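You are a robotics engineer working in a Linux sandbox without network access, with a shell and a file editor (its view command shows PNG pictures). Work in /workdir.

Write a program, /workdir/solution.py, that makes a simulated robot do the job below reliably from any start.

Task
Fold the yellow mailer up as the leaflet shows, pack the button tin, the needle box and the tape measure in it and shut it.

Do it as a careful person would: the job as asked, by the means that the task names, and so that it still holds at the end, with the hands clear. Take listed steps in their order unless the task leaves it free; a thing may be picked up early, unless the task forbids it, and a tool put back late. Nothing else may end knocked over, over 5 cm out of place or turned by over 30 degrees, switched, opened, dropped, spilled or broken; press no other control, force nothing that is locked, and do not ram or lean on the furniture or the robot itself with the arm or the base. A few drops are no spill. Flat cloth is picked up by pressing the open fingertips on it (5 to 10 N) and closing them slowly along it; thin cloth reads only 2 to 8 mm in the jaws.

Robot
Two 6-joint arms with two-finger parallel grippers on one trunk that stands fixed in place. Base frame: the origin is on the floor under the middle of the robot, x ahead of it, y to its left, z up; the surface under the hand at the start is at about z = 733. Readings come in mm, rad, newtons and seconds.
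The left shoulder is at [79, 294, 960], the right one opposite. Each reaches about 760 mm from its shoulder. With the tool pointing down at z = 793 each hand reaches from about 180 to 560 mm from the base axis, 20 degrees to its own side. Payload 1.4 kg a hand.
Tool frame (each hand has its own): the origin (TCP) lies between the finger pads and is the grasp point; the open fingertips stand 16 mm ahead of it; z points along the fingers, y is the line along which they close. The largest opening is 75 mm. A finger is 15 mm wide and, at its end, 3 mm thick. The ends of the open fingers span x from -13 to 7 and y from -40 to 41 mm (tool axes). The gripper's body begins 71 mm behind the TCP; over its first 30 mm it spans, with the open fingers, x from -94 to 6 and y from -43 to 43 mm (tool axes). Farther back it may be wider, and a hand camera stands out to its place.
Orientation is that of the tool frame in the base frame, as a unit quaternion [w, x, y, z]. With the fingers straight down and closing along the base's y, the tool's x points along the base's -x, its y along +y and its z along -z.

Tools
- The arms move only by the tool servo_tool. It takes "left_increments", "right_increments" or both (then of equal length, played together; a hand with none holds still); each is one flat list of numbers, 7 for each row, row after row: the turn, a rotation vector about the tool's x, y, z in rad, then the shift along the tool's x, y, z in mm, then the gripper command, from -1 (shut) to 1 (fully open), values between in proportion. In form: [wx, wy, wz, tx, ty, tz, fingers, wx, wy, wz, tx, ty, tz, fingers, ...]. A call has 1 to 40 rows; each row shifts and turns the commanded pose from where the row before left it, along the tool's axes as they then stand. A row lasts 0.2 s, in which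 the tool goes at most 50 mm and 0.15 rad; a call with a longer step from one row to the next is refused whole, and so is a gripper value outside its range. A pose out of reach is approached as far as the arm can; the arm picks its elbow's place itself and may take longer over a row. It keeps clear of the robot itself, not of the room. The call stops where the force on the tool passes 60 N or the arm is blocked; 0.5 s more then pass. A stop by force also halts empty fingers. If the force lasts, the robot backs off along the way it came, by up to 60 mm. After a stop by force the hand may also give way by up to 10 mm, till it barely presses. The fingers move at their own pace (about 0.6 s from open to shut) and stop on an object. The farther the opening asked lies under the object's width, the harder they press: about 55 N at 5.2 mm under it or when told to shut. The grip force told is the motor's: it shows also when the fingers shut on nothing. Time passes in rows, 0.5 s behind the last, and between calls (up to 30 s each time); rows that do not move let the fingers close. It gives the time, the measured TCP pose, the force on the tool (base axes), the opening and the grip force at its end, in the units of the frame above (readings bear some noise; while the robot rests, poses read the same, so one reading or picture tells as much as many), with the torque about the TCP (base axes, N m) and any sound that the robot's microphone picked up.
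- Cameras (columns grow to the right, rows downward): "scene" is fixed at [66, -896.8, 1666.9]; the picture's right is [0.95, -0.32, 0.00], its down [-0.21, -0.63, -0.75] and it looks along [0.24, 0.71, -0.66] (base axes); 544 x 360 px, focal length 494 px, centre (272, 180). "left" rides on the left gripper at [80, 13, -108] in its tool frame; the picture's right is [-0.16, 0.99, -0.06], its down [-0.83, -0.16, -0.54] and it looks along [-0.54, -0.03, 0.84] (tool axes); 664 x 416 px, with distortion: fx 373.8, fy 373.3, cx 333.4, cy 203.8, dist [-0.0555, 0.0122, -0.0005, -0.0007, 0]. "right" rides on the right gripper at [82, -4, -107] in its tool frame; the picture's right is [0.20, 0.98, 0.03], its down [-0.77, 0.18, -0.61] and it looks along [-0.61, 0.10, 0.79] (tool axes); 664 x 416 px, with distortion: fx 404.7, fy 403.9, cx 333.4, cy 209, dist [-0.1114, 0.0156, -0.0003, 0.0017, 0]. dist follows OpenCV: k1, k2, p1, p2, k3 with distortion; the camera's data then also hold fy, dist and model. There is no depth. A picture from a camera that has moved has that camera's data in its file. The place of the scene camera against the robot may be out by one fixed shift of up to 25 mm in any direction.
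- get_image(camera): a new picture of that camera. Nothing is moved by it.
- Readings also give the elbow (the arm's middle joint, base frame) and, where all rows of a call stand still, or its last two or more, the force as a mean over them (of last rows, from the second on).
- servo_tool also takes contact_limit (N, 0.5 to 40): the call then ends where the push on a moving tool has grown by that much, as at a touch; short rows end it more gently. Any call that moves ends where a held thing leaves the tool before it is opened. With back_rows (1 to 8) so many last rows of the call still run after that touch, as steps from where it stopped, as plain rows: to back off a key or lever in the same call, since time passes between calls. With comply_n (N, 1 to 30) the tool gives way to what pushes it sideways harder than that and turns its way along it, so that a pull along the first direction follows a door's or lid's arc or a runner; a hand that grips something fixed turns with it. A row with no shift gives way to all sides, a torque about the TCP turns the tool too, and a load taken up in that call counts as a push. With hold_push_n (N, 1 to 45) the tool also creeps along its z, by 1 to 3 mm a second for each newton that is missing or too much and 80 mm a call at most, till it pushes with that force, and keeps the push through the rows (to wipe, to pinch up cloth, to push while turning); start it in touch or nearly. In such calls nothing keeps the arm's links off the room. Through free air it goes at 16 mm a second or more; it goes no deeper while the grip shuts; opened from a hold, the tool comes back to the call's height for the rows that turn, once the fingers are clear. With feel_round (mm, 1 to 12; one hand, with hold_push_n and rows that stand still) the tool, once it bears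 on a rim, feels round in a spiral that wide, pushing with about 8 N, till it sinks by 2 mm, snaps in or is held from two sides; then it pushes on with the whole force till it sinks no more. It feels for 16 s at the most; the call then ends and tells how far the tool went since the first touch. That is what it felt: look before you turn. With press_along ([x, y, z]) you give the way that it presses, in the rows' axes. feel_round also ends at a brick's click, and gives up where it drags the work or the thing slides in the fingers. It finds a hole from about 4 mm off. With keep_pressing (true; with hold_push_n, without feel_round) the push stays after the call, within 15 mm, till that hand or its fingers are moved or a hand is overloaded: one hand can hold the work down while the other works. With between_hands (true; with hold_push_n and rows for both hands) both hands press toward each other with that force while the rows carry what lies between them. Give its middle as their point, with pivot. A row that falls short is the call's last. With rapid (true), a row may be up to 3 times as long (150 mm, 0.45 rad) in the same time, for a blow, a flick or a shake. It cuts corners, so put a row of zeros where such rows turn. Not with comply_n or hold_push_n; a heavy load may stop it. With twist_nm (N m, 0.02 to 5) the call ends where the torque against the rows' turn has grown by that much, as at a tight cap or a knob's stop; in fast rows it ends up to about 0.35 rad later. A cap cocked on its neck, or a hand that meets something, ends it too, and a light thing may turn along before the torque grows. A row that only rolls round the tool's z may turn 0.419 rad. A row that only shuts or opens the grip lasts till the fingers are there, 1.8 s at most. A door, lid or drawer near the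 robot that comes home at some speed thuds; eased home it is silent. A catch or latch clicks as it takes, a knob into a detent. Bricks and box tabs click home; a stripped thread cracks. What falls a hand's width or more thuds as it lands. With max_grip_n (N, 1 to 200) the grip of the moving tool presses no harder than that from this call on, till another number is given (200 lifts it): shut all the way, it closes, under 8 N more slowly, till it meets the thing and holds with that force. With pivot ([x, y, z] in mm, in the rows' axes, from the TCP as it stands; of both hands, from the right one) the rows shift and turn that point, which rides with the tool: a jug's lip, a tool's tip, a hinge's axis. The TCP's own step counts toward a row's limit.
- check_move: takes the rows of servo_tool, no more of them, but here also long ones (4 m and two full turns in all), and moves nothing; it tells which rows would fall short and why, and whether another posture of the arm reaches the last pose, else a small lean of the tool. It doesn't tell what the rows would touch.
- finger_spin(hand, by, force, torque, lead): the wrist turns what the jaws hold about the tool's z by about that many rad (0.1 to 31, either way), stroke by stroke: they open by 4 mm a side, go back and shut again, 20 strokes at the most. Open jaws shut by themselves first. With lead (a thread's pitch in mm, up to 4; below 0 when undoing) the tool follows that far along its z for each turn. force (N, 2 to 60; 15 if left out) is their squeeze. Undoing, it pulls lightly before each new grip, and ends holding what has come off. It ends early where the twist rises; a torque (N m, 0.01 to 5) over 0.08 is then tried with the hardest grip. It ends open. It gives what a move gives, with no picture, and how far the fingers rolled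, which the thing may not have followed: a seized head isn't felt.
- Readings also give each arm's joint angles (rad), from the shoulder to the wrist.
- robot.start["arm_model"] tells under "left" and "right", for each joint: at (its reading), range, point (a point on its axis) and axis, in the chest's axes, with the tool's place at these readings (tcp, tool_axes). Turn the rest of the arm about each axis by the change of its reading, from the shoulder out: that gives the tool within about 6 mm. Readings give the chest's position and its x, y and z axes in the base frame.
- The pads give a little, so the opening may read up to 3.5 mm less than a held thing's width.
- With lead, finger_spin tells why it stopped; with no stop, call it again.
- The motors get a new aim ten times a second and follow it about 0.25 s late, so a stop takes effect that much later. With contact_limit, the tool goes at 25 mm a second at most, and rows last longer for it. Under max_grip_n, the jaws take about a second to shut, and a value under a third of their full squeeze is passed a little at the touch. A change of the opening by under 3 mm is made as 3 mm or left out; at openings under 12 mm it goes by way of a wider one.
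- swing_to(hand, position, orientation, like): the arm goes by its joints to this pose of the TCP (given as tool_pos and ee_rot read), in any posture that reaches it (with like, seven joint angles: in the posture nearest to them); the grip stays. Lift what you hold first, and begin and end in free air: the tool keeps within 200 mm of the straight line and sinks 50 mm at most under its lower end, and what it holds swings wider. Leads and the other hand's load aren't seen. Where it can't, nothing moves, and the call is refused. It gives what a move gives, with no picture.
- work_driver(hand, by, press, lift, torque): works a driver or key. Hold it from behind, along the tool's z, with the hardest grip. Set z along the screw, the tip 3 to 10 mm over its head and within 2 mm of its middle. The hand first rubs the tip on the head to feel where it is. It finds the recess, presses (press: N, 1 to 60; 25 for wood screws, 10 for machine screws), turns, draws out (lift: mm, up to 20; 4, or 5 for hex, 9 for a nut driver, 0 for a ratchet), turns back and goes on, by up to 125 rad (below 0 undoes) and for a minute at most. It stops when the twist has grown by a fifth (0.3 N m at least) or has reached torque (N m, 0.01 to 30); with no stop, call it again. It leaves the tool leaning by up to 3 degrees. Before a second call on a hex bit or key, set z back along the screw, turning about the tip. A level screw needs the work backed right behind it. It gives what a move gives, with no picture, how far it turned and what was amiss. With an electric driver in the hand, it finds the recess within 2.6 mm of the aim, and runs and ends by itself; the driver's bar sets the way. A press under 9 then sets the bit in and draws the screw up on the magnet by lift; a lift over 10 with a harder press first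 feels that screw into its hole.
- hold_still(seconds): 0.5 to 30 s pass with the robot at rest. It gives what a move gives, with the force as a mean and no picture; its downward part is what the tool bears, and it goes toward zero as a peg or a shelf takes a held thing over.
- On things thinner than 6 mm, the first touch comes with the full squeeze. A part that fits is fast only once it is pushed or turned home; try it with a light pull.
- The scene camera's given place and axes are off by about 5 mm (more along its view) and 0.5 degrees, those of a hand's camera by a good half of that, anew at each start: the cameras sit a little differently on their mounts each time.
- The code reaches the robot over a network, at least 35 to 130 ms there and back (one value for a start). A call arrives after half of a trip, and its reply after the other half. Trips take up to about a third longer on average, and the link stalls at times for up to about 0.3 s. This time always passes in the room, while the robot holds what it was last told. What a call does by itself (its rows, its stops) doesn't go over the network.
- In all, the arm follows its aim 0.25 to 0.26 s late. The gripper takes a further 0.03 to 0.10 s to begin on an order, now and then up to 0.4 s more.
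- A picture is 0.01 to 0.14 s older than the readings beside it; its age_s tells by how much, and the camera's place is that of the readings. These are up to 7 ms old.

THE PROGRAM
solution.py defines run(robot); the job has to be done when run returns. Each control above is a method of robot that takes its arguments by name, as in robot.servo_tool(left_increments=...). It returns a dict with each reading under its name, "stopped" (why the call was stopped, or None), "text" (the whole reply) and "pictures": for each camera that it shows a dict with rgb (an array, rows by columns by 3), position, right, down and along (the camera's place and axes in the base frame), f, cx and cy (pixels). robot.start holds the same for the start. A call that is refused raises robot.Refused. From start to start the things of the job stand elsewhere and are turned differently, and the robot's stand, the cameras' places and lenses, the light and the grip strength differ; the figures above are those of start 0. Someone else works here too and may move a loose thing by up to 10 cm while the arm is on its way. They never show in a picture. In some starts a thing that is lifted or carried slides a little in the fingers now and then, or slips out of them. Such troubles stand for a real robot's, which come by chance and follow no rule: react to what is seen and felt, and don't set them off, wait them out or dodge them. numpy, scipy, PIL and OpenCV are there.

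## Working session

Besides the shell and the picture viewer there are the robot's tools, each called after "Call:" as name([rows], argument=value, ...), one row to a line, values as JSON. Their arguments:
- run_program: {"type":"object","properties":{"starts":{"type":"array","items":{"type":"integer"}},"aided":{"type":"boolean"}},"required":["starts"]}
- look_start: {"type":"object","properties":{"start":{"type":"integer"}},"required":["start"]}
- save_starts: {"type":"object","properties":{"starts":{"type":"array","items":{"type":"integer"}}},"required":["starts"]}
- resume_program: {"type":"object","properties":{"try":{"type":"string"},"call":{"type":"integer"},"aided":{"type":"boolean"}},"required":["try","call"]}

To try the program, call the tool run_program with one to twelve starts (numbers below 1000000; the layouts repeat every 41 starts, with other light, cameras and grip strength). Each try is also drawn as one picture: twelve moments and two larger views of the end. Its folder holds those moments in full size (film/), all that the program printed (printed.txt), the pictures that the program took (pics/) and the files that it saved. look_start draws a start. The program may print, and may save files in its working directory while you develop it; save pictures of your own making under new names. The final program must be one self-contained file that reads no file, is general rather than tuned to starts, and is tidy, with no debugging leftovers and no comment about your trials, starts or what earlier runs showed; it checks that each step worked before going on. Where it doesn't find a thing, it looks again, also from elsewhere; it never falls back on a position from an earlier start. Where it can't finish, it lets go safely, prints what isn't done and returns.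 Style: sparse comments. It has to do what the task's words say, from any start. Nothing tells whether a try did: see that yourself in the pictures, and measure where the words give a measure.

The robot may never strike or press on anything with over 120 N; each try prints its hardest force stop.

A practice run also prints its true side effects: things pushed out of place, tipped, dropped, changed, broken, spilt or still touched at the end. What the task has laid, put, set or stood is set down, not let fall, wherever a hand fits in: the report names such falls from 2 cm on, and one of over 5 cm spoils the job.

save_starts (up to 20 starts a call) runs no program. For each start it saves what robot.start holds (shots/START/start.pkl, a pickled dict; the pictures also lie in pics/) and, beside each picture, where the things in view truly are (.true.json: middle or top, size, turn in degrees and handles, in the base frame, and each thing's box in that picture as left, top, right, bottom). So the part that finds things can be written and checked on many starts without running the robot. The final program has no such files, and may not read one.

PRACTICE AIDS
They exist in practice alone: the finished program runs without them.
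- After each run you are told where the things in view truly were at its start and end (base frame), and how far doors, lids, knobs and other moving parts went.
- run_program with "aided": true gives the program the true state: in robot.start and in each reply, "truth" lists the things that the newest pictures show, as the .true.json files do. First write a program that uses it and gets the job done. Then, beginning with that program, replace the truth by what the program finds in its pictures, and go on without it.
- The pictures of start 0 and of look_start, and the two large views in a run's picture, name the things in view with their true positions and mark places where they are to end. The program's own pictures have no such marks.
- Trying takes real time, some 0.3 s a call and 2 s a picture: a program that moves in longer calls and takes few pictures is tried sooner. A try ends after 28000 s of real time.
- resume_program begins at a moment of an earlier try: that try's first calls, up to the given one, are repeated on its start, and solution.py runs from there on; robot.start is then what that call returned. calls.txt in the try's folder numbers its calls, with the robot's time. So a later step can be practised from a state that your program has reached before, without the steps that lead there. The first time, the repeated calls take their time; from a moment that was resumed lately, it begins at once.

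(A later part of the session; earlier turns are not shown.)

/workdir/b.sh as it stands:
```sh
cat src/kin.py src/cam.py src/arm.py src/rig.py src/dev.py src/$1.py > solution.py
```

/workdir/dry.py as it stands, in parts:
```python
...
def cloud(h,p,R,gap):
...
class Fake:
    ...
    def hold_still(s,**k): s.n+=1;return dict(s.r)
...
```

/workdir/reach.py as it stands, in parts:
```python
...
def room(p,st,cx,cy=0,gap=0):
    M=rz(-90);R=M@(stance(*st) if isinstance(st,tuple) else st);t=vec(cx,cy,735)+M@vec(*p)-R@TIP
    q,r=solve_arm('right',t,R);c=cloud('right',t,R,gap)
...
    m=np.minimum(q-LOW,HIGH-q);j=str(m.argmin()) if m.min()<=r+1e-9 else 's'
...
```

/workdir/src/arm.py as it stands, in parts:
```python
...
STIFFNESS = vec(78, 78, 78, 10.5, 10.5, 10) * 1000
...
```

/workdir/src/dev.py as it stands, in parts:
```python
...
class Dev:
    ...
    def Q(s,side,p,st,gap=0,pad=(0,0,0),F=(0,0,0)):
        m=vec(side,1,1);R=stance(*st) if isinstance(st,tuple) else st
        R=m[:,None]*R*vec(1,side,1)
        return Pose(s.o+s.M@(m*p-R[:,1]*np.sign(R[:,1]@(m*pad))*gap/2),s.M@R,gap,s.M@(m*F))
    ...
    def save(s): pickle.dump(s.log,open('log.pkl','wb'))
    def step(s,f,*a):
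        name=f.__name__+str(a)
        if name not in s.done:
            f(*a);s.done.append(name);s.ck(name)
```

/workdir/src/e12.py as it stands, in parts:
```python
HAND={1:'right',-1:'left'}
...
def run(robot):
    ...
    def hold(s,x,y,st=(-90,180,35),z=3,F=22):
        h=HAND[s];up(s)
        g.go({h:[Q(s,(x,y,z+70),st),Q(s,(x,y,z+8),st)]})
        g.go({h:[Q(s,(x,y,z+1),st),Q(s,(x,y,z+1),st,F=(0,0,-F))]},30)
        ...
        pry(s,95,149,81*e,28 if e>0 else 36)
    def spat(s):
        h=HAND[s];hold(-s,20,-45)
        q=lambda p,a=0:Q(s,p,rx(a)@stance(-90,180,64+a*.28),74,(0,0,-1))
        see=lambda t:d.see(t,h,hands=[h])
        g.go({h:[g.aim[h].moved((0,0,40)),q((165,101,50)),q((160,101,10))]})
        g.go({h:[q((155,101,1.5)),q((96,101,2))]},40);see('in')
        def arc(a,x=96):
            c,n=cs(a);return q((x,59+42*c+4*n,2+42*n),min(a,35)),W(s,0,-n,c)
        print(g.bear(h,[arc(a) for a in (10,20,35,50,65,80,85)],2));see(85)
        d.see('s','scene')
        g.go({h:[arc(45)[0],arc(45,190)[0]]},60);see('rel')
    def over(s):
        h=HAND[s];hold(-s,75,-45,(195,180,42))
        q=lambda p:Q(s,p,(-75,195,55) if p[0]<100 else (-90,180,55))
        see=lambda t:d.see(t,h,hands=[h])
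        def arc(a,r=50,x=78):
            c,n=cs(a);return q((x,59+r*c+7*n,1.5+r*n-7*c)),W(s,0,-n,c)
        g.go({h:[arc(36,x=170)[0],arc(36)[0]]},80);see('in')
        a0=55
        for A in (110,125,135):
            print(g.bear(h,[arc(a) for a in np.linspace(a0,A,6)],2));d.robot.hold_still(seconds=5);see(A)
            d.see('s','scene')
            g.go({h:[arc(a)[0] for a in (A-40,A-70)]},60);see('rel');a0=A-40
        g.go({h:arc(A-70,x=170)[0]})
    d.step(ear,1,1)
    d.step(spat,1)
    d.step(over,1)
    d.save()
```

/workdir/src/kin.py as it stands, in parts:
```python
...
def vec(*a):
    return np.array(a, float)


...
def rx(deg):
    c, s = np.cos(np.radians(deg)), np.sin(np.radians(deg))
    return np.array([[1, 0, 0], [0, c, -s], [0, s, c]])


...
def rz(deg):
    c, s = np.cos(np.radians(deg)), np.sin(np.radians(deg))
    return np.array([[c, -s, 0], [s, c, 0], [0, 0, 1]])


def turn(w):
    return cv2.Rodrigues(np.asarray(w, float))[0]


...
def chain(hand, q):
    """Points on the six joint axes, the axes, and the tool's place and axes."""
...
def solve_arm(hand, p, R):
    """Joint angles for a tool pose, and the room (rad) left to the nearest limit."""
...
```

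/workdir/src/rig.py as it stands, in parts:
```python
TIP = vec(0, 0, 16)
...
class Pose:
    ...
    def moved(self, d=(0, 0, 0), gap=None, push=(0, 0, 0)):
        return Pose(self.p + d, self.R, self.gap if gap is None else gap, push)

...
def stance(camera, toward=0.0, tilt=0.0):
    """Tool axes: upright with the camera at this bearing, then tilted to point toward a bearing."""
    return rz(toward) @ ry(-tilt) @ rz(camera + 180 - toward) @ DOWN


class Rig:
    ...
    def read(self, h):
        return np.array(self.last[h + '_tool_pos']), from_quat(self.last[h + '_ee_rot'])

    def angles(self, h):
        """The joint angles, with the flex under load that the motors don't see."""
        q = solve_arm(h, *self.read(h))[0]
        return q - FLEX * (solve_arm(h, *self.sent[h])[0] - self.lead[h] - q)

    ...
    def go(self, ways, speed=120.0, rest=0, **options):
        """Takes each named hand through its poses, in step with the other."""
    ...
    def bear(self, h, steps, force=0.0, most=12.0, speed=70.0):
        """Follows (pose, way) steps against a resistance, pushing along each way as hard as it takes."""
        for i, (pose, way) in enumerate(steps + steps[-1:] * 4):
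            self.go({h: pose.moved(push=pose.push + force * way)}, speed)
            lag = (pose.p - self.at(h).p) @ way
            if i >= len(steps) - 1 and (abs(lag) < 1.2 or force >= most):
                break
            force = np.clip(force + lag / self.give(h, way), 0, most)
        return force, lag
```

View /workdir/pics/m.png

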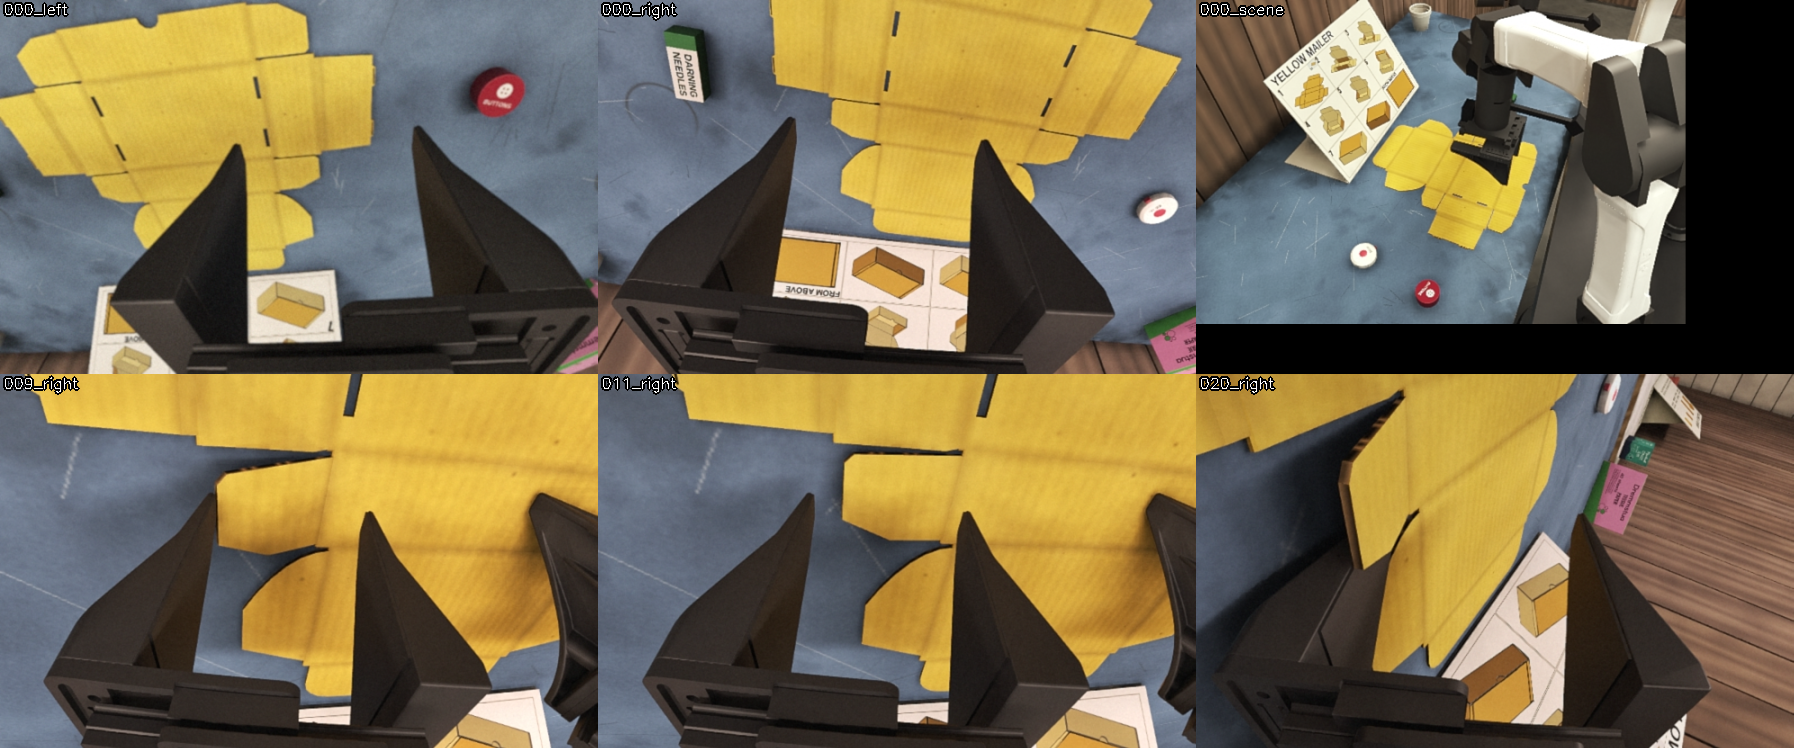

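```bash
cd /workdir && cat t5.py | head -60; cat reach.py; cat devcal.py | head -70; python3 -c "import mujoco" 2>&1 | tail -1
```

```text
import pickle,sys
exec(open('src/kin.py').read()+open('src/cam.py').read())
np.set_printoptions(precision=2,suppress=True,linewidth=200)
half=[[(10.5,-113.5),(95,-113.5)],[(96,-111.7),(123.7,-109.7),(149,-95.7),(149,-66)],[(154,-56),(211.7,-53),(211.7,-44)],[(211.7,-18),(211.7,18)],[(211.7,44),(211.7,53),(154,56)],[(149,66),(149,95.7),(123.7,109.7),(100,111.5)],[(105,124.3),(116.7,138.3),(132,165),(132,205.7),(87.5,221.3)],[(82.3,232),(82,256)],[(62,277),(0,277)],
 [(89.3,18.7),(89.3,43),(93.7,43),(93.7,18.7),(89.3,18.7)],[(89.3,-43),(89.3,-18.7),(93.7,-18.7),(93.7,-43),(89.3,-43)]]
P=[];N=[]
for pl in half:
    for a,b in zip(pl,pl[1:]):
        a=vec(*a);b=vec(*b);n=max(1,int(np.linalg.norm(b-a)/4));t=unit(b-a)
        for i in range(n):
            p=a+(b-a)*(i+.5)/n
            for s in (1,-1): P.append([s*p[0],p[1],0]);N.append([s*t[1],-t[0],0])
P=np.array(P);N=np.array(N)
def fit(v,p,R):
    im=v.rgb.astype('f4'); yel=(im[...,0]+im[...,1])/2-im[...,2]; val=im.max(-1)
    for rad in (70,50,30,15,8,4,3):
        uv,ok=v.pixels((P-p)@R);n=v.pixels((P+N-p)@R)[0]-uv;n/=np.linalg.norm(n,axis=1)[:,None]+1e-9
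        s=np.arange(-rad-8,rad+8.1,.5)
        g=(uv[:,None]+n[:,None]*s[:,None]).astype('f4')
        Y=cv2.remap(yel,g,None,1,borderMode=cv2.BORDER_REPLICATE);V=cv2.remap(val,g,None,1)
        Rr=cv2.remap(im[...,0],g,None,1,borderMode=cv2.BORDER_REPLICATE)
        d=(Y[:,14:-18]-Y[:,18:-14])*(Y[:,10:-22]>50)*((V[:,32:]>65))
        if rad<5: d=(Rr[:,14:-18]-Rr[:,18:-14])*(d>10)
        i=(d*np.exp(-.5*(s[16:-16]/rad)**2)).argmax(1);r=np.arange(len(i));ok&=(d[r,i]>20)&(i>0)&(i<d.shape[1]-1)
        i=np.clip(i,1,d.shape[1]-2)
        off=s[16:-16][i]+np.clip(.25*(d[r,i-1]-d[r,i+1])/(d[r,i-1]-2*d[r,i]+d[r,i+1]-1e-6),-.5,.5)
        t=(uv+n*off[:,None])[ok];n=n[ok];Q=P[ok]
        f=lambda x:np.r_[((v.pixels((Q-p-x[:3])@(R@turn(x[3:]/300)))[0]-t)*n).sum(1),x[:3]*rad/30,x[3:]*.02]
        x=least_squares(f,np.zeros(6),loss='cauchy',f_scale=rad/6).x
        res=f(x)[:-6]
        p=p+x[:3];R=R@turn(x[3:]/300)
    return p,R,len(res),np.median(abs(res))
X,Y=np.meshgrid(np.arange(-230,230.01,1/3),np.arange(290,-125.,-1/3))
G=np.stack([X,Y,X*0],-1);acc=np.zeros(G.shape);wt=np.zeros(X.shape)
D={}
for run,c,yaw in (('37',vec(350,-85,742),-92),('38',vec(373,-48,731),-87.5),('13',vec(421,-17,740),-88.6)):
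  L=pickle.load(open(f'runs/006_start{run}/log.pkl','rb'));Rm=rz(yaw);D[run]=[]
  for e in L:
    v=View(e['pic']);p0=Rm.T@(v.p-c);R0=Rm.T@v.R
    p,R,n,m=fit(v,p0,R0)
    if 0:print(e['cam'],Rm@(p-p0),np.degrees(turn_of(R0.T@R)),n,round(m,2))
    if n>100 and m<0.6:
        D[run].append(dict(cam=e['cam'],p=Rm@p+c,R=Rm@R,p0=v.p,R0=v.R,read=e['read'],n=n,cmd=e['cmd']))
        if e['cam']=='scene': continue
        Xc=(G-p)@R;uv,ok=v.pixels(Xc)
        im=cv2.remap(v.rgb[:,:,::-1],uv.astype('f4'),None,1)
        dark=cv2.dilate(cv2.erode((v.rgb.max(-1)<75).astype('u1'),np.ones((9,9))),np.ones((25,25)))
        w=ok*(1-cv2.remap(dark,uv.astype('f4'),None,0))*(p[2]/np.maximum(np.linalg.norm(Xc,axis=-1),200))**6
        acc+=im*w[...,None];wt+=w
pickle.dump(D,open('cal.pkl','wb'))
im=(acc/(wt[...,None]+1e-12)).astype('u1');cv2.imwrite('pics/mosaic.png',im)
exec(open('src/kin.py').read()+open('src/arm.py').read()+open('src/rig.py').read())
solve=solve_arm
exec(open('dry.py').read().split("S['solve_arm']\n")[1].split('class Fake')[0])
def room(p,st,cx,cy=0,gap=0):
    M=rz(-90);R=M@(stance(*st) if isinstance(st,tuple) else st);t=vec(cx,cy,735)+M@vec(*p)-R@TIP
    q,r=solve_arm('right',t,R);c=cloud('right',t,R,gap)
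    b=np.hypot(np.maximum(c[:,0]-135,0),np.maximum(abs(c[:,2]-835)-50,0)).min()
    m=np.minimum(q-LOW,HIGH-q);j=str(m.argmin()) if m.min()<=r+1e-9 else 's'
    return '%4d%s%s'%(np.degrees(r),':'+j,'B' if b<15 else ' ')
def show(p,st,X=(330,370,410,450),**k): print(p,st if isinstance(st,tuple) else '',*[room(p,st,cx,**k) for cx in X])
import pickle,sys
exec(open('src/kin.py').read()+open('src/cam.py').read()+open('src/arm.py').read())
np.set_printoptions(precision=2,suppress=True,linewidth=200)
D=pickle.load(open('cal.pkl','rb'))
T={('37','left'):(-.76,39.35,17.9),('37','right'):(1.97,37.2,12.7),('38','left'):(-1.55,38.39,12.52),('38','right'):(-.38,37.11,12.67),('13','left'):(.92,37.74,12.1),('13','right'):(.14,38.71,10.82)}
O={}
for run in D:
  for h in HANDS:
    a=Arm(h);S=[]
    for e in [e for e in D[run] if e['cam']==h]:
        pt=np.array(e['read'][h+'_tool_pos']);Rt=from_quat(e['read'][h+'_ee_rot'])
        q=solve_arm(h,pt,Rt)[0];S.append((q,a.terms(q),Rt.T@(e['p0']-pt),Rt.T@e['R0'],e['p'],e['R']))
    t=T[run,h]
    def f(x):
        r=[];M=turn(np.radians(x[33:]))
        for q,tm,c,C,p,R in S:
            b,B=a.true(q,x,tm);pc=b+B@(c+x[30:33]);Rc=B@M@C
            r+=[(pc+Rc[:,2]*220-p-R[:,2]*220)/.7,np.degrees(turn_of(Rc@R.T))/.25]
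        for s in (-1,1):
            r.append((unit(M@(vec(6,t[0]+s*t[1],t[2])-c))-unit(vec(6,s*39-.5,16)-c-x[30:33]))*150/.15)
        return np.r_[np.concatenate(r),x/ERRORS]
    x=least_squares(f,ERRORS*0,loss='soft_l1',f_scale=2).x;O[run,h]=x
    print(run,h,f(x)[:6*len(S)].reshape(-1,6).std(0)*([.7]*3+[.25]*3),x[18:])
pickle.dump(O,open('devcal.pkl','wb'))
```

View /workdir/pics/mosaic.png

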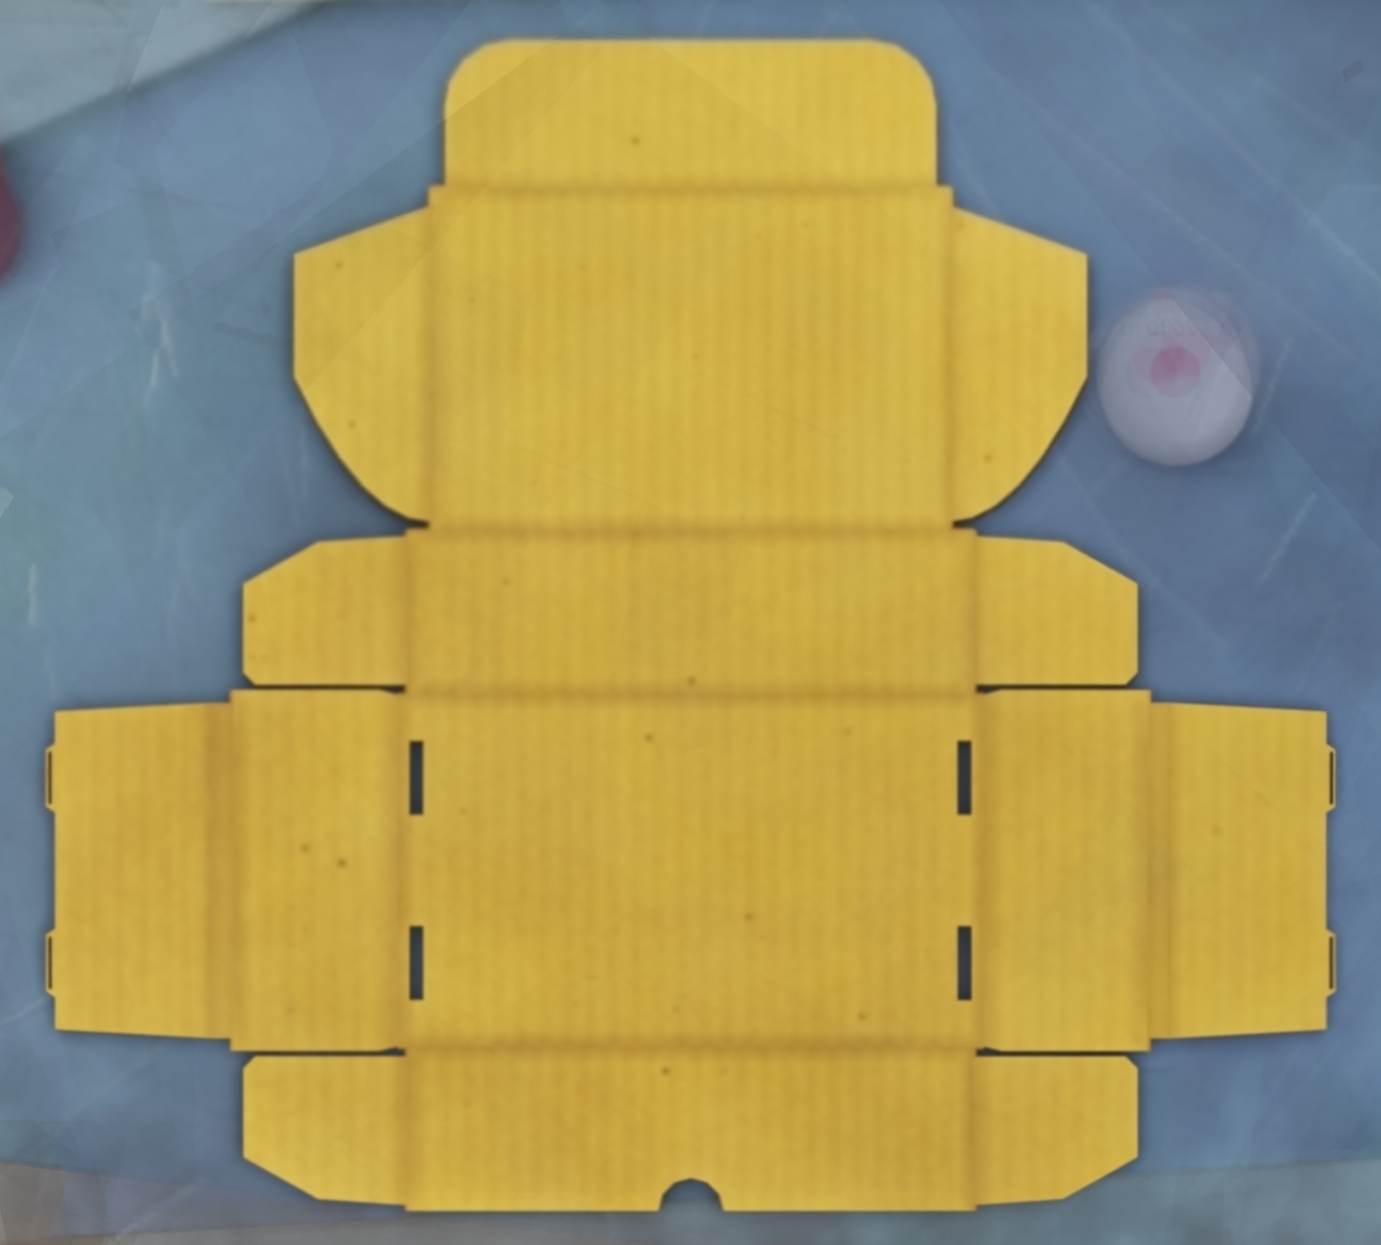

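```bash
cd /workdir && cat > src/box.py <<'EOF'


def pattern():
    """The mailer's panels: parent, direction away from the crease, the crease's distance, outline."""
    def whole(*half):
        return [*half, *[(-x, y) for x, y in half[::-1]]]

    panels = {
        'base': (None, (0, 0), 0, whole((98.3, -59), (98.3, 59))),
        'front': ('base', (0, -1), 59, whole((4, -103.8), (8.5, -107.5), (10.5, -113.5), (95, -113.5), (95, -59))),
        'back': ('base', (0, 1), 59, whole((95, 59), (95, 114))),
        'lid': ('back', (0, 1), 114, whole((87, 114), (87, 228.7))),
        'tuck': ('lid', (0, 1), 228.7, whole((82, 228.7), (82, 257), (79.3, 267), (72, 274.3), (62, 277)))}
    ear = [(95, 62.3), (145.7, 62.3), (149, 66), (149, 95.7), (123.7, 109.7), (95, 111.7)]
    side = {
        'outer': ('base', 98.3, [(98.3, -60), (153.3, -60), (153.3, 60), (98.3, 60)]),
        'top': ('outer', 153.3, [(153.3, -56), (160.1, -56), (160.1, 56), (153.3, 56)]),
        'inner': ('top', 160.1, [(160.1, -55.7), (211.7, -53), (211.7, 53), (160.1, 55.7)]),
        'back ear': ('back', 95, ear),
        'front ear': ('front', 95, [(x, -y) for x, y in ear[::-1]]),
        'wing': ('lid', 87, [(87, 116.7), (95, 118), (105, 124.3), (116.7, 138.3), (132, 165), (132, 205.7),
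                             (87, 221.4)])}
    for hand, s in (('right', 1), ('left', -1)):
        for name, (parent, crease, outline) in side.items():
            panels[hand + ' ' + name] = (parent if parent in panels else hand + ' ' + parent, (s, 0), crease,
                                         [(s * x, y) for x, y in outline[::s]])
    return {k: (parent, vec(*u, 0), crease, np.c_[outline, np.zeros(len(outline))])
            for k, (parent, u, crease, outline) in panels.items()}


PANELS = pattern()
CREASES = [k for k in PANELS if k != 'base']
UP = vec(0, 0, 1)


def fold(angles):
    """For each panel the axes and shift that take its flat points into the mailer's frame."""
    out = {'base': (np.eye(3), vec(0, 0, 1.5))}
    for k in CREASES:
        parent, u, crease, _ = PANELS[k]
        R, t = out[parent]
        H = turn(np.radians(angles.get(k, 0.0)) * vec(u[1], -u[0], 0))
        out[k] = R @ H, t + crease * R @ (u - H @ u)
    return out
EOF
cat > clear.py <<'EOF'
exec(open('reach.py').read()+open('src/box.py').read())
from scipy.spatial import cKDTree
np.set_printoptions(precision=1,suppress=True,linewidth=200)
PTS={}
for k,(_,_,_,o) in PANELS.items():
    c=o[:,:2].astype('f4');g=[(x,y,0) for x in np.arange(c[:,0].min(),c[:,0].max(),4) for y in np.arange(c[:,1].min(),c[:,1].max(),4) if cv2.pointPolygonTest(c,(float(x),float(y)),False)>0]
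    g+=[a+(b-a)*t for a,b in zip(o,np.roll(o,1,0)) for t in np.linspace(0,1,int(np.linalg.norm(a-b)/2)+2)]
    PTS[k]=np.array(g)
def bx(X,lo,hi):
    d=np.maximum(vec(*lo)-X,X-vec(*hi));return np.linalg.norm(np.maximum(d,0),axis=1)+np.minimum(d.max(1),0)
def sdf(X,gap):
    x,y,z=X.T;y=abs(y)-gap/2
    t=np.interp(-z,[-16,5,50,71],[2.5,7,25,25]);xb=np.interp(-z,[-16,32,48],[-6,-50,-92])
    d=np.stack([z-16,-71-z,x-6,(xb-x)*.72,-y,(y-t)*.95],1)
    f=np.linalg.norm(np.maximum(d,0),axis=1)+np.minimum(d.max(1),0)
    return dict(fin=f,body=bx(X,(-94,-43,-101),(6,43,-71)),wrist=bx(X,(-76,-32,-200),(-12,32,-100)),cam=bx(X,(0,-15,-135),(101,15,-107)))
def clear(p,st,ang,gap=0,skip=(),lim=8,pad=(0,0,0)):
    R=stance(*st) if isinstance(st,tuple) else st;t=vec(*p)-R[:,1]*np.sign(R[:,1]@vec(*pad))*gap/2-R@TIP;o={}
    for k,(A,b) in fold(ang).items():
        X=(PTS[k]@A.T+b-t)@R
        if k in skip: X=X[X[:,2]<0]
        if len(X):
          for n,d in sdf(X,gap).items():
            if d.min()-1.5<lim:o[k+'/'+n]=round(d.min()-1.5)
    M=rz(-90);c=cloud('right',vec(400,0,735)+M@t,M@R,gap);c=c[((c-vec(400,0,735)-M@t)@M@R)[:,2]<-10]
    if c[:,2].min()-735<lim:o['table']=round(c[:,2].min()-735)
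    return o
def cs(a): return np.cos(np.radians(a)),np.sin(np.radians(a))
def chk(p,st,ang,gap=0,skip=(),X=(335,370,400,440),cy=0,pad=(0,0,0)):
    R=stance(*st) if isinstance(st,tuple) else st
    print(np.round(p).astype(int),st if isinstance(st,tuple) else '',*[room(vec(*p)-R[:,1]*np.sign(R[:,1]@vec(*pad))*gap/2,st,cx,cy,gap) for cx in X],clear(p,st,ang,gap,skip,pad=pad))
EOF
cat > t13.py <<'EOF'
exec(open('clear.py').read())
A={'back':135}
print('holder')
for st in [(0,90,45),(0,90,55),(20,110,50),(30,120,55),(-30,110,50),(0,120,55),(-60,120,40),(-90,180,62),(-90,150,50),(45,135,60)]:
    for p in [(0,-20,3),(0,-45,3)]: chk(p,st,A,0,['base'])
print('pusher')
for st in [(-90,180,55),(-75,195,55),(-90,180,62),(-60,210,55)]:
  for a in (50,70,90,110,135):
    c,n=cs(a);chk((78,59+50*c+7*n,1.5+50*n-7*c),st,{'back':a,'right back ear':15},0,['back'])
EOF
python3 t13.py
```

```text
holder
[  0 -20   3] (0, 90, 45)   46:4B   48:4    49:4    52:4  {}
[  0 -45   3] (0, 90, 45)   45:4B   46:4    48:4    50:4  {'front/fin': 5}
[  0 -20   3] (0, 90, 55)   36:4B   38:4    40:4    43:4  {'base/fin': 6}
[  0 -45   3] (0, 90, 55)   35:4B   37:4B   39:4    41:4  {'front/fin': 3}
[  0 -20   3] (20, 110, 50)   39:2B   42:2    45:2    51:2  {'base/fin': 8}
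[  0 -45   3] (20, 110, 50)   38:2B   40:2B   42:2    47:2  {'front/fin': 2}
[  0 -20   3] (30, 120, 55)   30:3B   30:3B   31:3    34:3  {'base/fin': 5}
[  0 -45   3] (30, 120, 55)   29:2B   30:3B   30:3B   32:3  {'base/fin': 6, 'front/fin': 1}
[  0 -20   3] (-30, 110, 50)   38:2    42:2    46:2    52:2  {'base/fin': 6, 'lid/fin': -11, 'lid/body': -16, 'lid/wrist': 8, 'tuck/fin': 5, 'tuck/body': -16, 'tuck/wrist': -8}
[  0 -45   3] (-30, 110, 50)   37:2B   39:2    43:2    48:2  {'front/fin': 2, 'lid/fin': 0, 'lid/body': 0, 'tuck/fin': 1, 'tuck/body': -10, 'tuck/wrist': 7}
[  0 -20   3] (0, 120, 55)   31:2B   34:3    35:3    38:3  {'base/fin': 4, 'lid/body': 6, 'tuck/body': 5}
[  0 -45   3] (0, 120, 55)   29:2B   32:2B   34:3    36:3  {'base/fin': 7, 'front/fin': 2}
[  0 -20   3] (-60, 120, 40)   39:2    44:2    49:2    57:2  {'lid/fin': -14, 'lid/body': -16, 'lid/wrist': -14, 'tuck/body': -10, 'tuck/wrist': -27}
[  0 -45   3] (-60, 120, 40)   36:2B   40:2    45:2    52:2  {'front/fin': 4, 'lid/fin': -14, 'lid/body': -16, 'lid/wrist': 0, 'tuck/fin': 4, 'tuck/body': -16, 'tuck/wrist': -27}
[  0 -20   3] (-90, 180, 62)   34:4    33:4    32:4    31:4  {'base/fin': 3, 'base/body': 3, 'back/fin': -13, 'back/body': -16, 'lid/fin': -13, 'lid/body': -16, 'lid/wrist': 6, 'right outer/body': 3, 'right back ear/fin': 5, 'right back ear/body': -16, 'right back ear/wrist': -8, 'right wing/fin': 7, 'right wing/body': -16, 'right wing/wrist': -13, 'right wing/cam': -3, 'table': 6}
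[  0 -45   3] (-90, 180, 62)   36:4    34:4    33:4    32:4  {'base/fin': 3, 'base/body': 3, 'front/fin': 7, 'front/body': 8, 'back/fin': -12, 'back/body': -16, 'lid/fin': -13, 'lid/body': -16, 'lid/wrist': -1, 'right outer/body': 3, 'right back ear/fin': 5, 'right back ear/body': -16, 'right back ear/wrist': -8, 'right wing/fin': 7, 'right wing/body': -16, 'right wing/wrist': -27, 'table': 6}
[  0 -20   3] (-90, 150, 50)   29:2    36:2    43:2    52:2  {'base/fin': 6, 'back/fin': 7, 'lid/fin': -14, 'lid/body': -16, 'lid/wrist': -19, 'tuck/wrist': -9, 'right wing/fin': 1, 'right wing/body': -16, 'right wing/wrist': -24}
[  0 -45   3] (-90, 150, 50)   25:2B   31:2    37:2    46:2  {'base/fin': 6, 'front/fin': 4, 'lid/fin': -14, 'lid/body': -16, 'lid/wrist': -20, 'tuck/body': -1, 'tuck/wrist': -12, 'right wing/fin': -1, 'right wing/body': -16, 'right wing/wrist': -26}
[  0 -20   3] (45, 135, 60)    3:3B    7:3B   11:3    17:3  {'base/fin': 4, 'front/fin': 5, 'front/body': 6, 'right wing/cam': 5}
[  0 -45   3] (45, 135, 60)    2:3B    4:3B    8:3B   13:3  {'base/fin': 3, 'front/fin': 0, 'front/body': 6}
pusher
[78 97 35] (-90, 180, 55)   34:4    34:4    33:4    14:s  {'back/fin': -4, 'lid/fin': -4, 'right back ear/fin': -3, 'right wing/fin': -13, 'right wing/body': -4}
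[78 83 46] (-90, 180, 55)   34:4    34:4    33:4    22:s  {'back/fin': -3, 'lid/fin': -3, 'right back ear/fin': -2, 'right wing/fin': -13, 'right wing/body': -7}
[78 66 52] (-90, 180, 55)   34:4    34:4    34:4    32:s  {'back/fin': 0, 'lid/fin': 0, 'right back ear/fin': 0, 'right wing/fin': -1, 'right wing/body': -1}
[78 48 51] (-90, 180, 55)   34:4    34:4    34:4    33:4  {'lid/fin': 1, 'right back ear/fin': 3, 'right wing/fin': 2}
[78 29 42] (-90, 180, 55)   34:4    34:4    34:4    34:4  {'lid/fin': 1, 'right back ear/fin': 5, 'right wing/fin': 3}
[78 97 35] (-75, 195, 55)   33:4    18:s     0:s   -22:s  {'back/fin': -2, 'lid/fin': -3, 'right back ear/fin': 0, 'right wing/fin': -13, 'right wing/body': -14}
[78 83 46] (-75, 195, 55)   33:4    26:s     8:s   -14:s  {'back/fin': 2, 'lid/fin': -2, 'right back ear/fin': 2, 'right wing/fin': -8, 'right wing/body': -9}
[78 66 52] (-75, 195, 55)   33:4    33:4    18:s    -4:s  {'lid/fin': 0, 'right back ear/fin': 4, 'right wing/fin': 2}
[78 48 51] (-75, 195, 55)   33:4    33:4    28:s     5:s  {'lid/fin': 1, 'right back ear/fin': 5, 'right wing/fin': 4}
[78 29 42] (-75, 195, 55)   33:4    33:4    33:4    17:s  {'lid/fin': 1, 'right back ear/fin': 6, 'right wing/fin': 5}
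[78 97 35] (-90, 180, 62)   27:4    26:4    26:4    15:s  {'back/fin': -3, 'lid/fin': -3, 'right back ear/fin': -4, 'right wing/fin': -12, 'right wing/body': 1}
[78 83 46] (-90, 180, 62)   27:4    27:4    26:4    23:s  {'back/fin': -3, 'lid/fin': -3, 'right back ear/fin': -2, 'right wing/fin': -10, 'right wing/body': 1}
[78 66 52] (-90, 180, 62)   27:4    27:4    26:4    26:4  {'back/fin': 0, 'lid/fin': 0, 'right back ear/fin': 0, 'right wing/fin': -1, 'right wing/body': 1}
[78 48 51] (-90, 180, 62)   27:4    27:4    27:4    26:4  {'back/fin': 1, 'lid/fin': 1, 'right back ear/fin': 1, 'right wing/fin': 2}
[78 29 42] (-90, 180, 62)   27:4    27:4    27:4    26:4  {'lid/fin': 1, 'right back ear/fin': 4, 'right wing/fin': 3}
[78 97 35] (-60, 210, 55)    3:3   -14:s   -31:s   -54:s  {'lid/fin': -2, 'lid/body': 6, 'right back ear/fin': 4, 'right wing/fin': -13, 'right wing/body': -16, 'right wing/wrist': 8}
[78 83 46] (-60, 210, 55)    8:3   -10:3   -23:s   -46:s  {'lid/fin': 0, 'right back ear/fin': 6, 'right wing/fin': -1, 'right wing/body': -4}
[78 66 52] (-60, 210, 55)   14:3    -1:3   -13:s   -37:s  {'lid/fin': 1, 'right back ear/fin': 7, 'right wing/fin': 3}
[78 48 51] (-60, 210, 55)   19:3     7:3   -10:3   -26:s  {'lid/fin': 1, 'right back ear/fin': 8, 'right wing/fin': 5}
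[78 29 42] (-60, 210, 55)   26:3    16:3     4:3   -15:s  {'lid/fin': 2, 'right back ear/fin': 8, 'right wing/fin': 6}
```

```bash
cd /workdir && cat > t13.py <<'EOF'
exec(open('clear.py').read())
print('holder')
for st in [(0,90,45),(0,90,50),(0,100,50)]:
    for p in [(10,0,3),(10,10,3)]: chk(p,st,{'back':138},0,['base'])
print('spat')
for a,x,ro,t in [(0,96,0,64),(20,90,15,68),(45,85,30,74),(70,85,35,74),(85,85,35,74),(100,85,35,74)]:
    c,n=cs(a);chk((x,59+42*c+4*n,2+42*n-2*c),rx(ro)@stance(-90,180,t),{'back':a,'right back ear':28},74,['back'],pad=(0,0,-1))
print('pusher')
for a,b,st in [(25,50,(-90,180,70)),(35,50,(-90,180,70)),(50,50,(-90,180,70)),(70,70,(-90,185,70)),(90,90,(-90,183,65)),(135,135,(-90,180,60))]:
    c,n=cs(a);chk((72,59+50*c+7*n,1.5+50*n-7*c),st,{'back':b,'right back ear':15},0,['back'])
EOF
python3 t13.py
```

```text
holder
[10  0  3] (0, 90, 45)   47:4    49:4    51:4    53:4  {'lid/fin': 7, 'lid/body': -12, 'lid/wrist': -2, 'tuck/wrist': -4, 'left wing/fin': 8, 'left wing/body': 2}
[10 10  3] (0, 90, 45)   48:4    50:4    51:4    54:4  {'lid/fin': 1, 'lid/body': -15, 'lid/wrist': -9, 'tuck/wrist': -11, 'tuck/cam': 7, 'left wing/fin': 3, 'left wing/body': 2}
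[10  0  3] (0, 90, 50)   42:4    44:4    46:4    49:4  {'base/fin': 8, 'lid/body': -3, 'tuck/body': 5, 'left wing/body': 2}
[10 10  3] (0, 90, 50)   43:4    45:4    47:4    50:4  {'lid/fin': 7, 'lid/body': -9, 'lid/wrist': 2, 'tuck/wrist': 3, 'left wing/fin': 8, 'left wing/body': 2}
[10  0  3] (0, 100, 50)   46:2B   49:2    53:2    57:4  {'base/fin': 7, 'lid/fin': 8, 'lid/body': -8, 'lid/wrist': 4, 'tuck/body': -5, 'tuck/wrist': 4}
[10 10  3] (0, 100, 50)   47:2    50:2    54:4    57:4  {'base/fin': 7, 'lid/fin': 2, 'lid/body': -14, 'lid/wrist': -3, 'tuck/body': 2, 'tuck/wrist': -3}
spat
[ 96 101   0]    25:4    24:4    24:4    12:s  {'right back ear/fin': 0, 'right wing/fin': 5, 'table': 4}
[ 90 100  14]    23:4    22:4    22:4    22:4  {'lid/fin': 4, 'right back ear/fin': -2, 'right wing/fin': 0}
[85 92 30]    19:4    18:4    18:4    17:4  {'lid/fin': 3, 'right back ear/fin': -2, 'right wing/fin': 1}
[85 77 41]    19:4    19:4    18:4    18:4  {'lid/fin': 7, 'right back ear/fin': -3, 'right wing/fin': 7}
[85 67 44]    20:4    19:4    18:4    18:4  {'right back ear/fin': -3, 'right wing/fin': -1}
[85 56 44]    20:4    19:4    19:4    18:4  {'lid/fin': 2, 'right back ear/fin': -3, 'right wing/fin': -13}
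pusher
[ 72 107  16] (-90, 180, 70)   19:4    19:4    19:4     9:s  {'back/fin': 8, 'right wing/fin': 4, 'right wing/body': 6, 'table': 6}
[ 72 104  24] (-90, 180, 70)   19:4    19:4    19:4    12:s  {'back/fin': 2, 'lid/fin': 5, 'right back ear/fin': 4, 'right wing/fin': -2, 'right wing/body': 6}
[72 97 35] (-90, 180, 70)   19:4    19:4    19:4    17:s  {'back/fin': -4, 'lid/fin': -4, 'right back ear/fin': -3, 'right wing/fin': -10, 'right wing/body': 6}
[72 83 46] (-90, 185, 70)   18:4    18:4    18:4     8:s  {'back/fin': -1, 'lid/fin': -2, 'right back ear/fin': 0, 'right wing/fin': -7, 'right wing/body': 5}
[72 66 52] (-90, 183, 65)   23:4    23:4    23:4    23:4  {'back/fin': 0, 'lid/fin': 0, 'right back ear/fin': 0, 'right wing/fin': 0, 'right wing/body': 5}
[72 29 42] (-90, 180, 60)   29:4    29:4    29:4    29:4  {'back/fin': 4, 'lid/fin': 1, 'right back ear/fin': 6, 'right wing/fin': 3}
```

```bash
cd /workdir
python3 - <<'EOF'
s=open('src/e12.py').read()
i=s.index('    def spat');
s=s[:i]+'''    def spat(s):
        h=HAND[s];hold(-s,-10,10,(0,90,48),F=25)
        q=lambda p,a=0:Q(s,p,rx(min(a*.75,35))@stance(-90,180,min(64+a*.22,74)),74,(0,0,-1))
        see=lambda t:d.see(t,h,hands=[h])
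        g.go({h:[g.aim[h].moved((0,0,40)),q((165,101,50)),q((160,101,10))]})
        g.go({h:[q((155,101,1.5)),q((96,101,2))]},40);see('in')
        def arc(a,x=0):
            c,n=cs(a);return q((x or max(85,96-a/3),59+42*c+4*n,2+42*n),a),W(s,0,-n,c)
        print(g.bear(h,[arc(a) for a in (10,20,35,50,65,80,90,95)],2));see(95)
        d.robot.hold_still(seconds=5)
        d.see('s','scene')
        g.go({h:[arc(70)[0],arc(50)[0],arc(50,190)[0]]},60);see('rel')
    def over(s):
        h=HAND[s];hold(-s,-10,-20,(0,90,50),F=25)
        q=lambda p,a:Q(s,p,(-90,183,np.interp(a,(70,135),(70,60))))
        see=lambda t:d.see(t,h,hands=[h])
        def arc(a,r=48,x=74):
            c,n=cs(a);return q((x,59+r*c+7*n,1.5+r*n-7*c),a),W(s,0,-n,c)
        g.go({h:[arc(33,x=170)[0],arc(33)[0]]},80);see('in')
        a0=55
        for A in (120,130,138):
            print(g.bear(h,[arc(a) for a in np.linspace(a0,A,6)],2));d.robot.hold_still(seconds=5);see(A)
            d.see('s','scene')
            g.go({h:[arc(a)[0] for a in (A-40,A-70)]},60);see('rel');a0=A-40
        g.go({h:arc(A-70,x=170)[0]})
    d.step(ear,1,1)
    d.step(spat,1)
    d.step(over,1)
    d.save()
'''
open('src/e12.py','w').write(s)
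EOF
sed -i 's/return force, lag/return round(float(force), 1), round(float(lag), 1)/' src/rig.py
sh b.sh e12; python3 dry.py 37
```

```text
pry; rel;    ! 9 {'hands': 23.38}
in; (0.0, -0.5)
95; s; rel;    ! 24 {'left body': 0.03}
   ! 25 {'left body': 0.0}
   ! 26 {'right room': 0.02}
in; (0.0, -0.4)
120; s; rel; (0.0, -0.2)
130; s; rel; (0.0, -0.0)
138; s; rel;    ! 51 {'right room': 0.07}
```

Call:
run_program(starts=[37], aided=true)

```text
start 37: the program crashed; ended at 25 s after 13 calls; force stops 0; side effects: mk box is still touched; picture: runs/030_start37/film.png
truly, at the start (base frame, mm): yellow mailer middle [350.0, -85.0, 741.0], turned -92.0 degrees; button tin middle [355.0, 258.0, 751.0], turned 73.0 degrees; yellow mailer inside top [354.0, -86.0, 742.0], turned -92.0 degrees; needle box middle [380.0, -393.0, 750.0], turned -5.0 degrees; tape measure middle [513.0, 229.0, 748.0], turned -30.0 degrees; yellow mailer left front ear middle [268.0, 38.0, 741.0], turned to -0.0 degrees (shut 90.0, open 0.0); yellow mailer left wall top middle [355.0, 71.0, 741.0], turned to 0.0 degrees (shut 90.0, open 0.0); yellow mailer left outer wall middle [354.0, 41.0, 741.0], turned to -0.0 degrees (shut 90.0, open 0.0); yellow mailer left inner wall middle [356.0, 102.0, 741.0], turned to 0.0 degrees (shut 90.0, open 0.0); yellow mailer right front ear middle [261.0, -203.0, 741.0], turned to -0.0 degrees (shut 90.0, open 0.0); yellow mailer right outer wall middle [346.0, -211.0, 741.0], turned to -0.0 degrees (shut 90.0, open 0.0); yellow mailer front wall middle [264.0, -83.0, 741.0], turned to 0.0 degrees (shut 90.0, open 0.0); yellow mailer right wall top middle [345.0, -242.0, 741.0], turned to 0.0 degrees (shut 90.0, open 0.0);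 yellow mailer right inner wall middle [344.0, -272.0, 741.0], turned to 0.0 degrees (shut 90.0, open 0.0); yellow mailer left back ear middle [439.0, 33.0, 741.0], turned to 0.0 degrees (shut 90.0, open 0.0); yellow mailer right back ear middle [431.0, -209.0, 741.0], turned to 0.0 degrees (shut 90.0, open 0.0)
truly, at the end (base frame, mm): yellow mailer middle [350.0, -85.0, 741.0], turned -92.0 degrees; button tin middle [355.0, 258.0, 751.0], turned 73.0 degrees; yellow mailer inside top [354.0, -86.0, 742.0], turned -92.0 degrees; needle box middle [380.0, -393.0, 750.0], turned -5.0 degrees; tape measure middle [513.0, 229.0, 748.0], turned -30.0 degrees; yellow mailer right back ear middle [431.0, -209.0, 744.0], turned to 7.4 degrees (shut 90.0, open 0.0); yellow mailer front wall middle [264.0, -83.0, 741.0], turned to 0.0 degrees (shut 90.0, open 0.0); yellow mailer back wall middle [436.0, -88.0, 741.0], turned to -0.0 degrees (shut 90.0, open 0.0); yellow mailer right outer wall middle [346.0, -211.0, 741.0], turned to 0.0 degrees (shut 90.0, open 0.0); yellow mailer right wall top middle [345.0, -242.0, 741.0], turned to -0.0 degrees (shut 90.0, open 0.0); yellow mailer right inner wall middle [344.0, -273.0, 741.0], turned to -0.0 degrees (shut 90.0, open 0.0); yellow mailer right lid wing middle [519.0, -198.0, 741.0], turned to 0.0 degrees (shut 90.0, open 0.0); yellow mailer left outer wall middle [354.0, 40.0, 741.0], turned to 0.0 degrees (shut 90.0, open 0.0); yellow mailer right front ear middle [261.0, -204.0, 741.0], turned to 0.0 degrees (shut 90.0, open 0.0); yellow mailer left front ear middle [269.0, 38.0, 741.0], turned to 0.0 degrees (shut 90.0, open 0.0); yellow mailer left back ear middle [439.0, 33.0, 741.0], turned to 0.0 degrees (shut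 90.0, open 0.0)
truly, parts that move: yellow mailer left front ear turns from 90 (shut) to 0 (open) degrees: -0 at the start, -0 to -0 on the way, 0 at the end; yellow mailer left wall top turns from 90 (shut) to 0 (open) degrees: 0 at the start, 0 to 0 on the way, -0 at the end; yellow mailer left outer wall turns from 90 (shut) to 0 (open) degrees: -0 at the start, -0 to -0 on the way, 0 at the end; yellow mailer left inner wall turns from 90 (shut) to 0 (open) degrees: 0 at the start, 0 to 0 on the way, 0 at the end; yellow mailer right front ear turns from 90 (shut) to 0 (open) degrees: -0 at the start, -0 to -0 on the way, 0 at the end; yellow mailer right outer wall turns from 90 (shut) to 0 (open) degrees: -0 at the start, -0 to -0 on the way, 0 at the end; yellow mailer front wall turns from 90 (shut) to 0 (open) degrees: 0 at the start, 0 to 0 on the way, 0 at the end; yellow mailer right wall top turns from 90 (shut) to 0 (open) degrees: 0 at the start, 0 to 0 on the way, -0 at the end
pry | RbE=25 | box (0,0,2) -92 0 | r e(-1,-3,-2) F(5,-1,0) g60
rel | RbE=7 | box (0,0,2) -92 0 |
CK ear(1, 1) 10
["left hand out of reach, approached as far as the arm can: row 6 (row 6: the arm would meet the robot's body; short by 8.0 mm and 0.017 rad)"]
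Traceback (most recent call last):
  File "solution.py", line 387, in run
    d.step(spat,1)
    ~~~~~~^^^^^^^^
  File "solution.py", line 338, in step
    f(*a);s.done.append(name);s.ck(name)
    ~^^^^
  File "solution.py", line 362, in spat
    h=HAND[s];hold(-s,-10,10,(0,90,48),F=25)
              ~~~~^^^^^^^^^^^^^^^^^^^^^^^^^^
  File "solution.py", line 347, in hold
    g.go({h:[Q(s,(x,y,z+1),st),Q(s,(x,y,z+1),st,F=(0,0,-F))]},30)
    ~~~~^^^^^^^^^^^^^^^^^^^^^^^^^^^^^^^^^^^^^^^^^^^^^^^^^^^^^^^^^
  File "solution.py", line 257, in go
    self.play({h: p[1:] + p[-1:] * rest for h, p in paths.items()}, **options)
    ~~~~~~~~~^^^^^^^^^^^^^^^^^^^^^^^^^^^^^^^^^^^^^^^^^^^^^^^^^^^^^^^^^^^^^^^^^
  File "solution.py", line 244, in play
    raise Trouble(str(notes))
<run_path>.Trouble: ["left hand out of reach, approached as far as the arm can: row 6 (row 6: the arm would meet the robot's body; short by 8.0 mm and 0.017 rad)"]
```

```bash
cd /workdir && cat >> clear.py <<'EOF'
def body(p,st,F,cx,cy=0):
    M=rz(-90);R=M@stance(*st);t=vec(cx,cy,735)+M@vec(*p)-R@TIP
    q,r=solve_arm('right',t,R);P,A,p_,R_=chain('right',q);w=np.cross(A,p_+R_@TIP-P)@(M@vec(*F))/STIFFNESS
    t,R=chain('right',q+w)[2:];c=cloud('right',t,R,0)
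    return '%4d/%-3d'%(np.hypot(np.maximum(c[:,0]-135,0),np.maximum(abs(c[:,2]-835)-50,0)).min(),np.degrees(min(r,solve_arm('right',t,R)[1])))
EOF
cat > t13.py <<'EOF'
exec(open('clear.py').read())
for cy in (0,70):
  for p,st in [((-10,35,3),(0,90,30)),((-10,35,3),(0,110,30)),((-10,35,3),(-20,110,30)),((-10,-20,3),(0,90,50)),((-10,-20,3),(0,90,45)),((-10,-20,3),(10,110,50)),((-10,-20,3),(0,120,55)),((-10,-20,3),(20,125,55))]:
    print(cy,p,st,*[body(p,st,(0,0,-20),cx,cy) for cx in (335,350,370,400,430,460)],clear(p,st,{'back':138 if p[1]<0 else 100},0,['base']))
EOF
python3 t13.py
```

```text
0 (-10, 35, 3) (0, 90, 30)   90/62   103/63   121/61   148/58   175/51   202/40  {}
0 (-10, 35, 3) (0, 110, 30)   87/60   100/62   118/65   144/64   171/60   198/55  {}
0 (-10, 35, 3) (-20, 110, 30)   90/61   103/63   120/67   147/64   173/60   200/51  {'lid/fin': -6, 'lid/body': -12, 'lid/wrist': 6, 'left wing/fin': 6}
0 (-10, -20, 3) (0, 90, 50)    0/41     2/42    19/43    44/44    68/46    93/48  {'base/fin': 8}
0 (-10, -20, 3) (0, 90, 45)    0/46    13/46    31/47    56/49    81/51   106/52  {'lid/body': 1, 'tuck/body': 1, 'left wing/body': 2}
0 (-10, -20, 3) (10, 110, 50)    0/39     0/40     7/42    30/45    54/48    79/53  {'base/fin': 8, 'lid/body': 7, 'tuck/body': 7}
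0 (-10, -20, 3) (0, 120, 55)    0/30     0/32     2/34    25/37    49/39    73/42  {'base/fin': 4, 'lid/body': -2, 'tuck/body': -4}
0 (-10, -20, 3) (20, 125, 55)    0/28     0/29     0/30    20/32    43/34    67/37  {'base/fin': 4}
70 (-10, 35, 3) (0, 90, 30)   92/44   106/41   124/36   152/27   179/18   208/8   {}
70 (-10, 35, 3) (0, 110, 30)   90/60   103/59   121/56   148/46   175/36   203/26  {}
70 (-10, 35, 3) (-20, 110, 30)   93/60   106/59   124/53   151/43   178/33   205/22  {'lid/fin': -6, 'lid/body': -12, 'lid/wrist': 6, 'left wing/fin': 6}
70 (-10, -20, 3) (0, 90, 50)    0/40     3/40    21/41    47/43    73/44    98/46  {'base/fin': 8}
70 (-10, -20, 3) (0, 90, 45)    0/45    14/45    32/46    59/47    85/49   111/43  {'lid/body': 1, 'tuck/body': 1, 'left wing/body': 2}
70 (-10, -20, 3) (10, 110, 50)    0/50     0/51    11/53    36/55    60/57    85/55  {'base/fin': 8, 'lid/body': 7, 'tuck/body': 7}
70 (-10, -20, 3) (0, 120, 55)    0/47     0/48     8/50    31/50    55/51    80/53  {'base/fin': 4, 'lid/body': -2, 'tuck/body': -4}
70 (-10, -20, 3) (20, 125, 55)    0/44     0/43     2/44    26/45    50/46    74/48  {'base/fin': 4}
```

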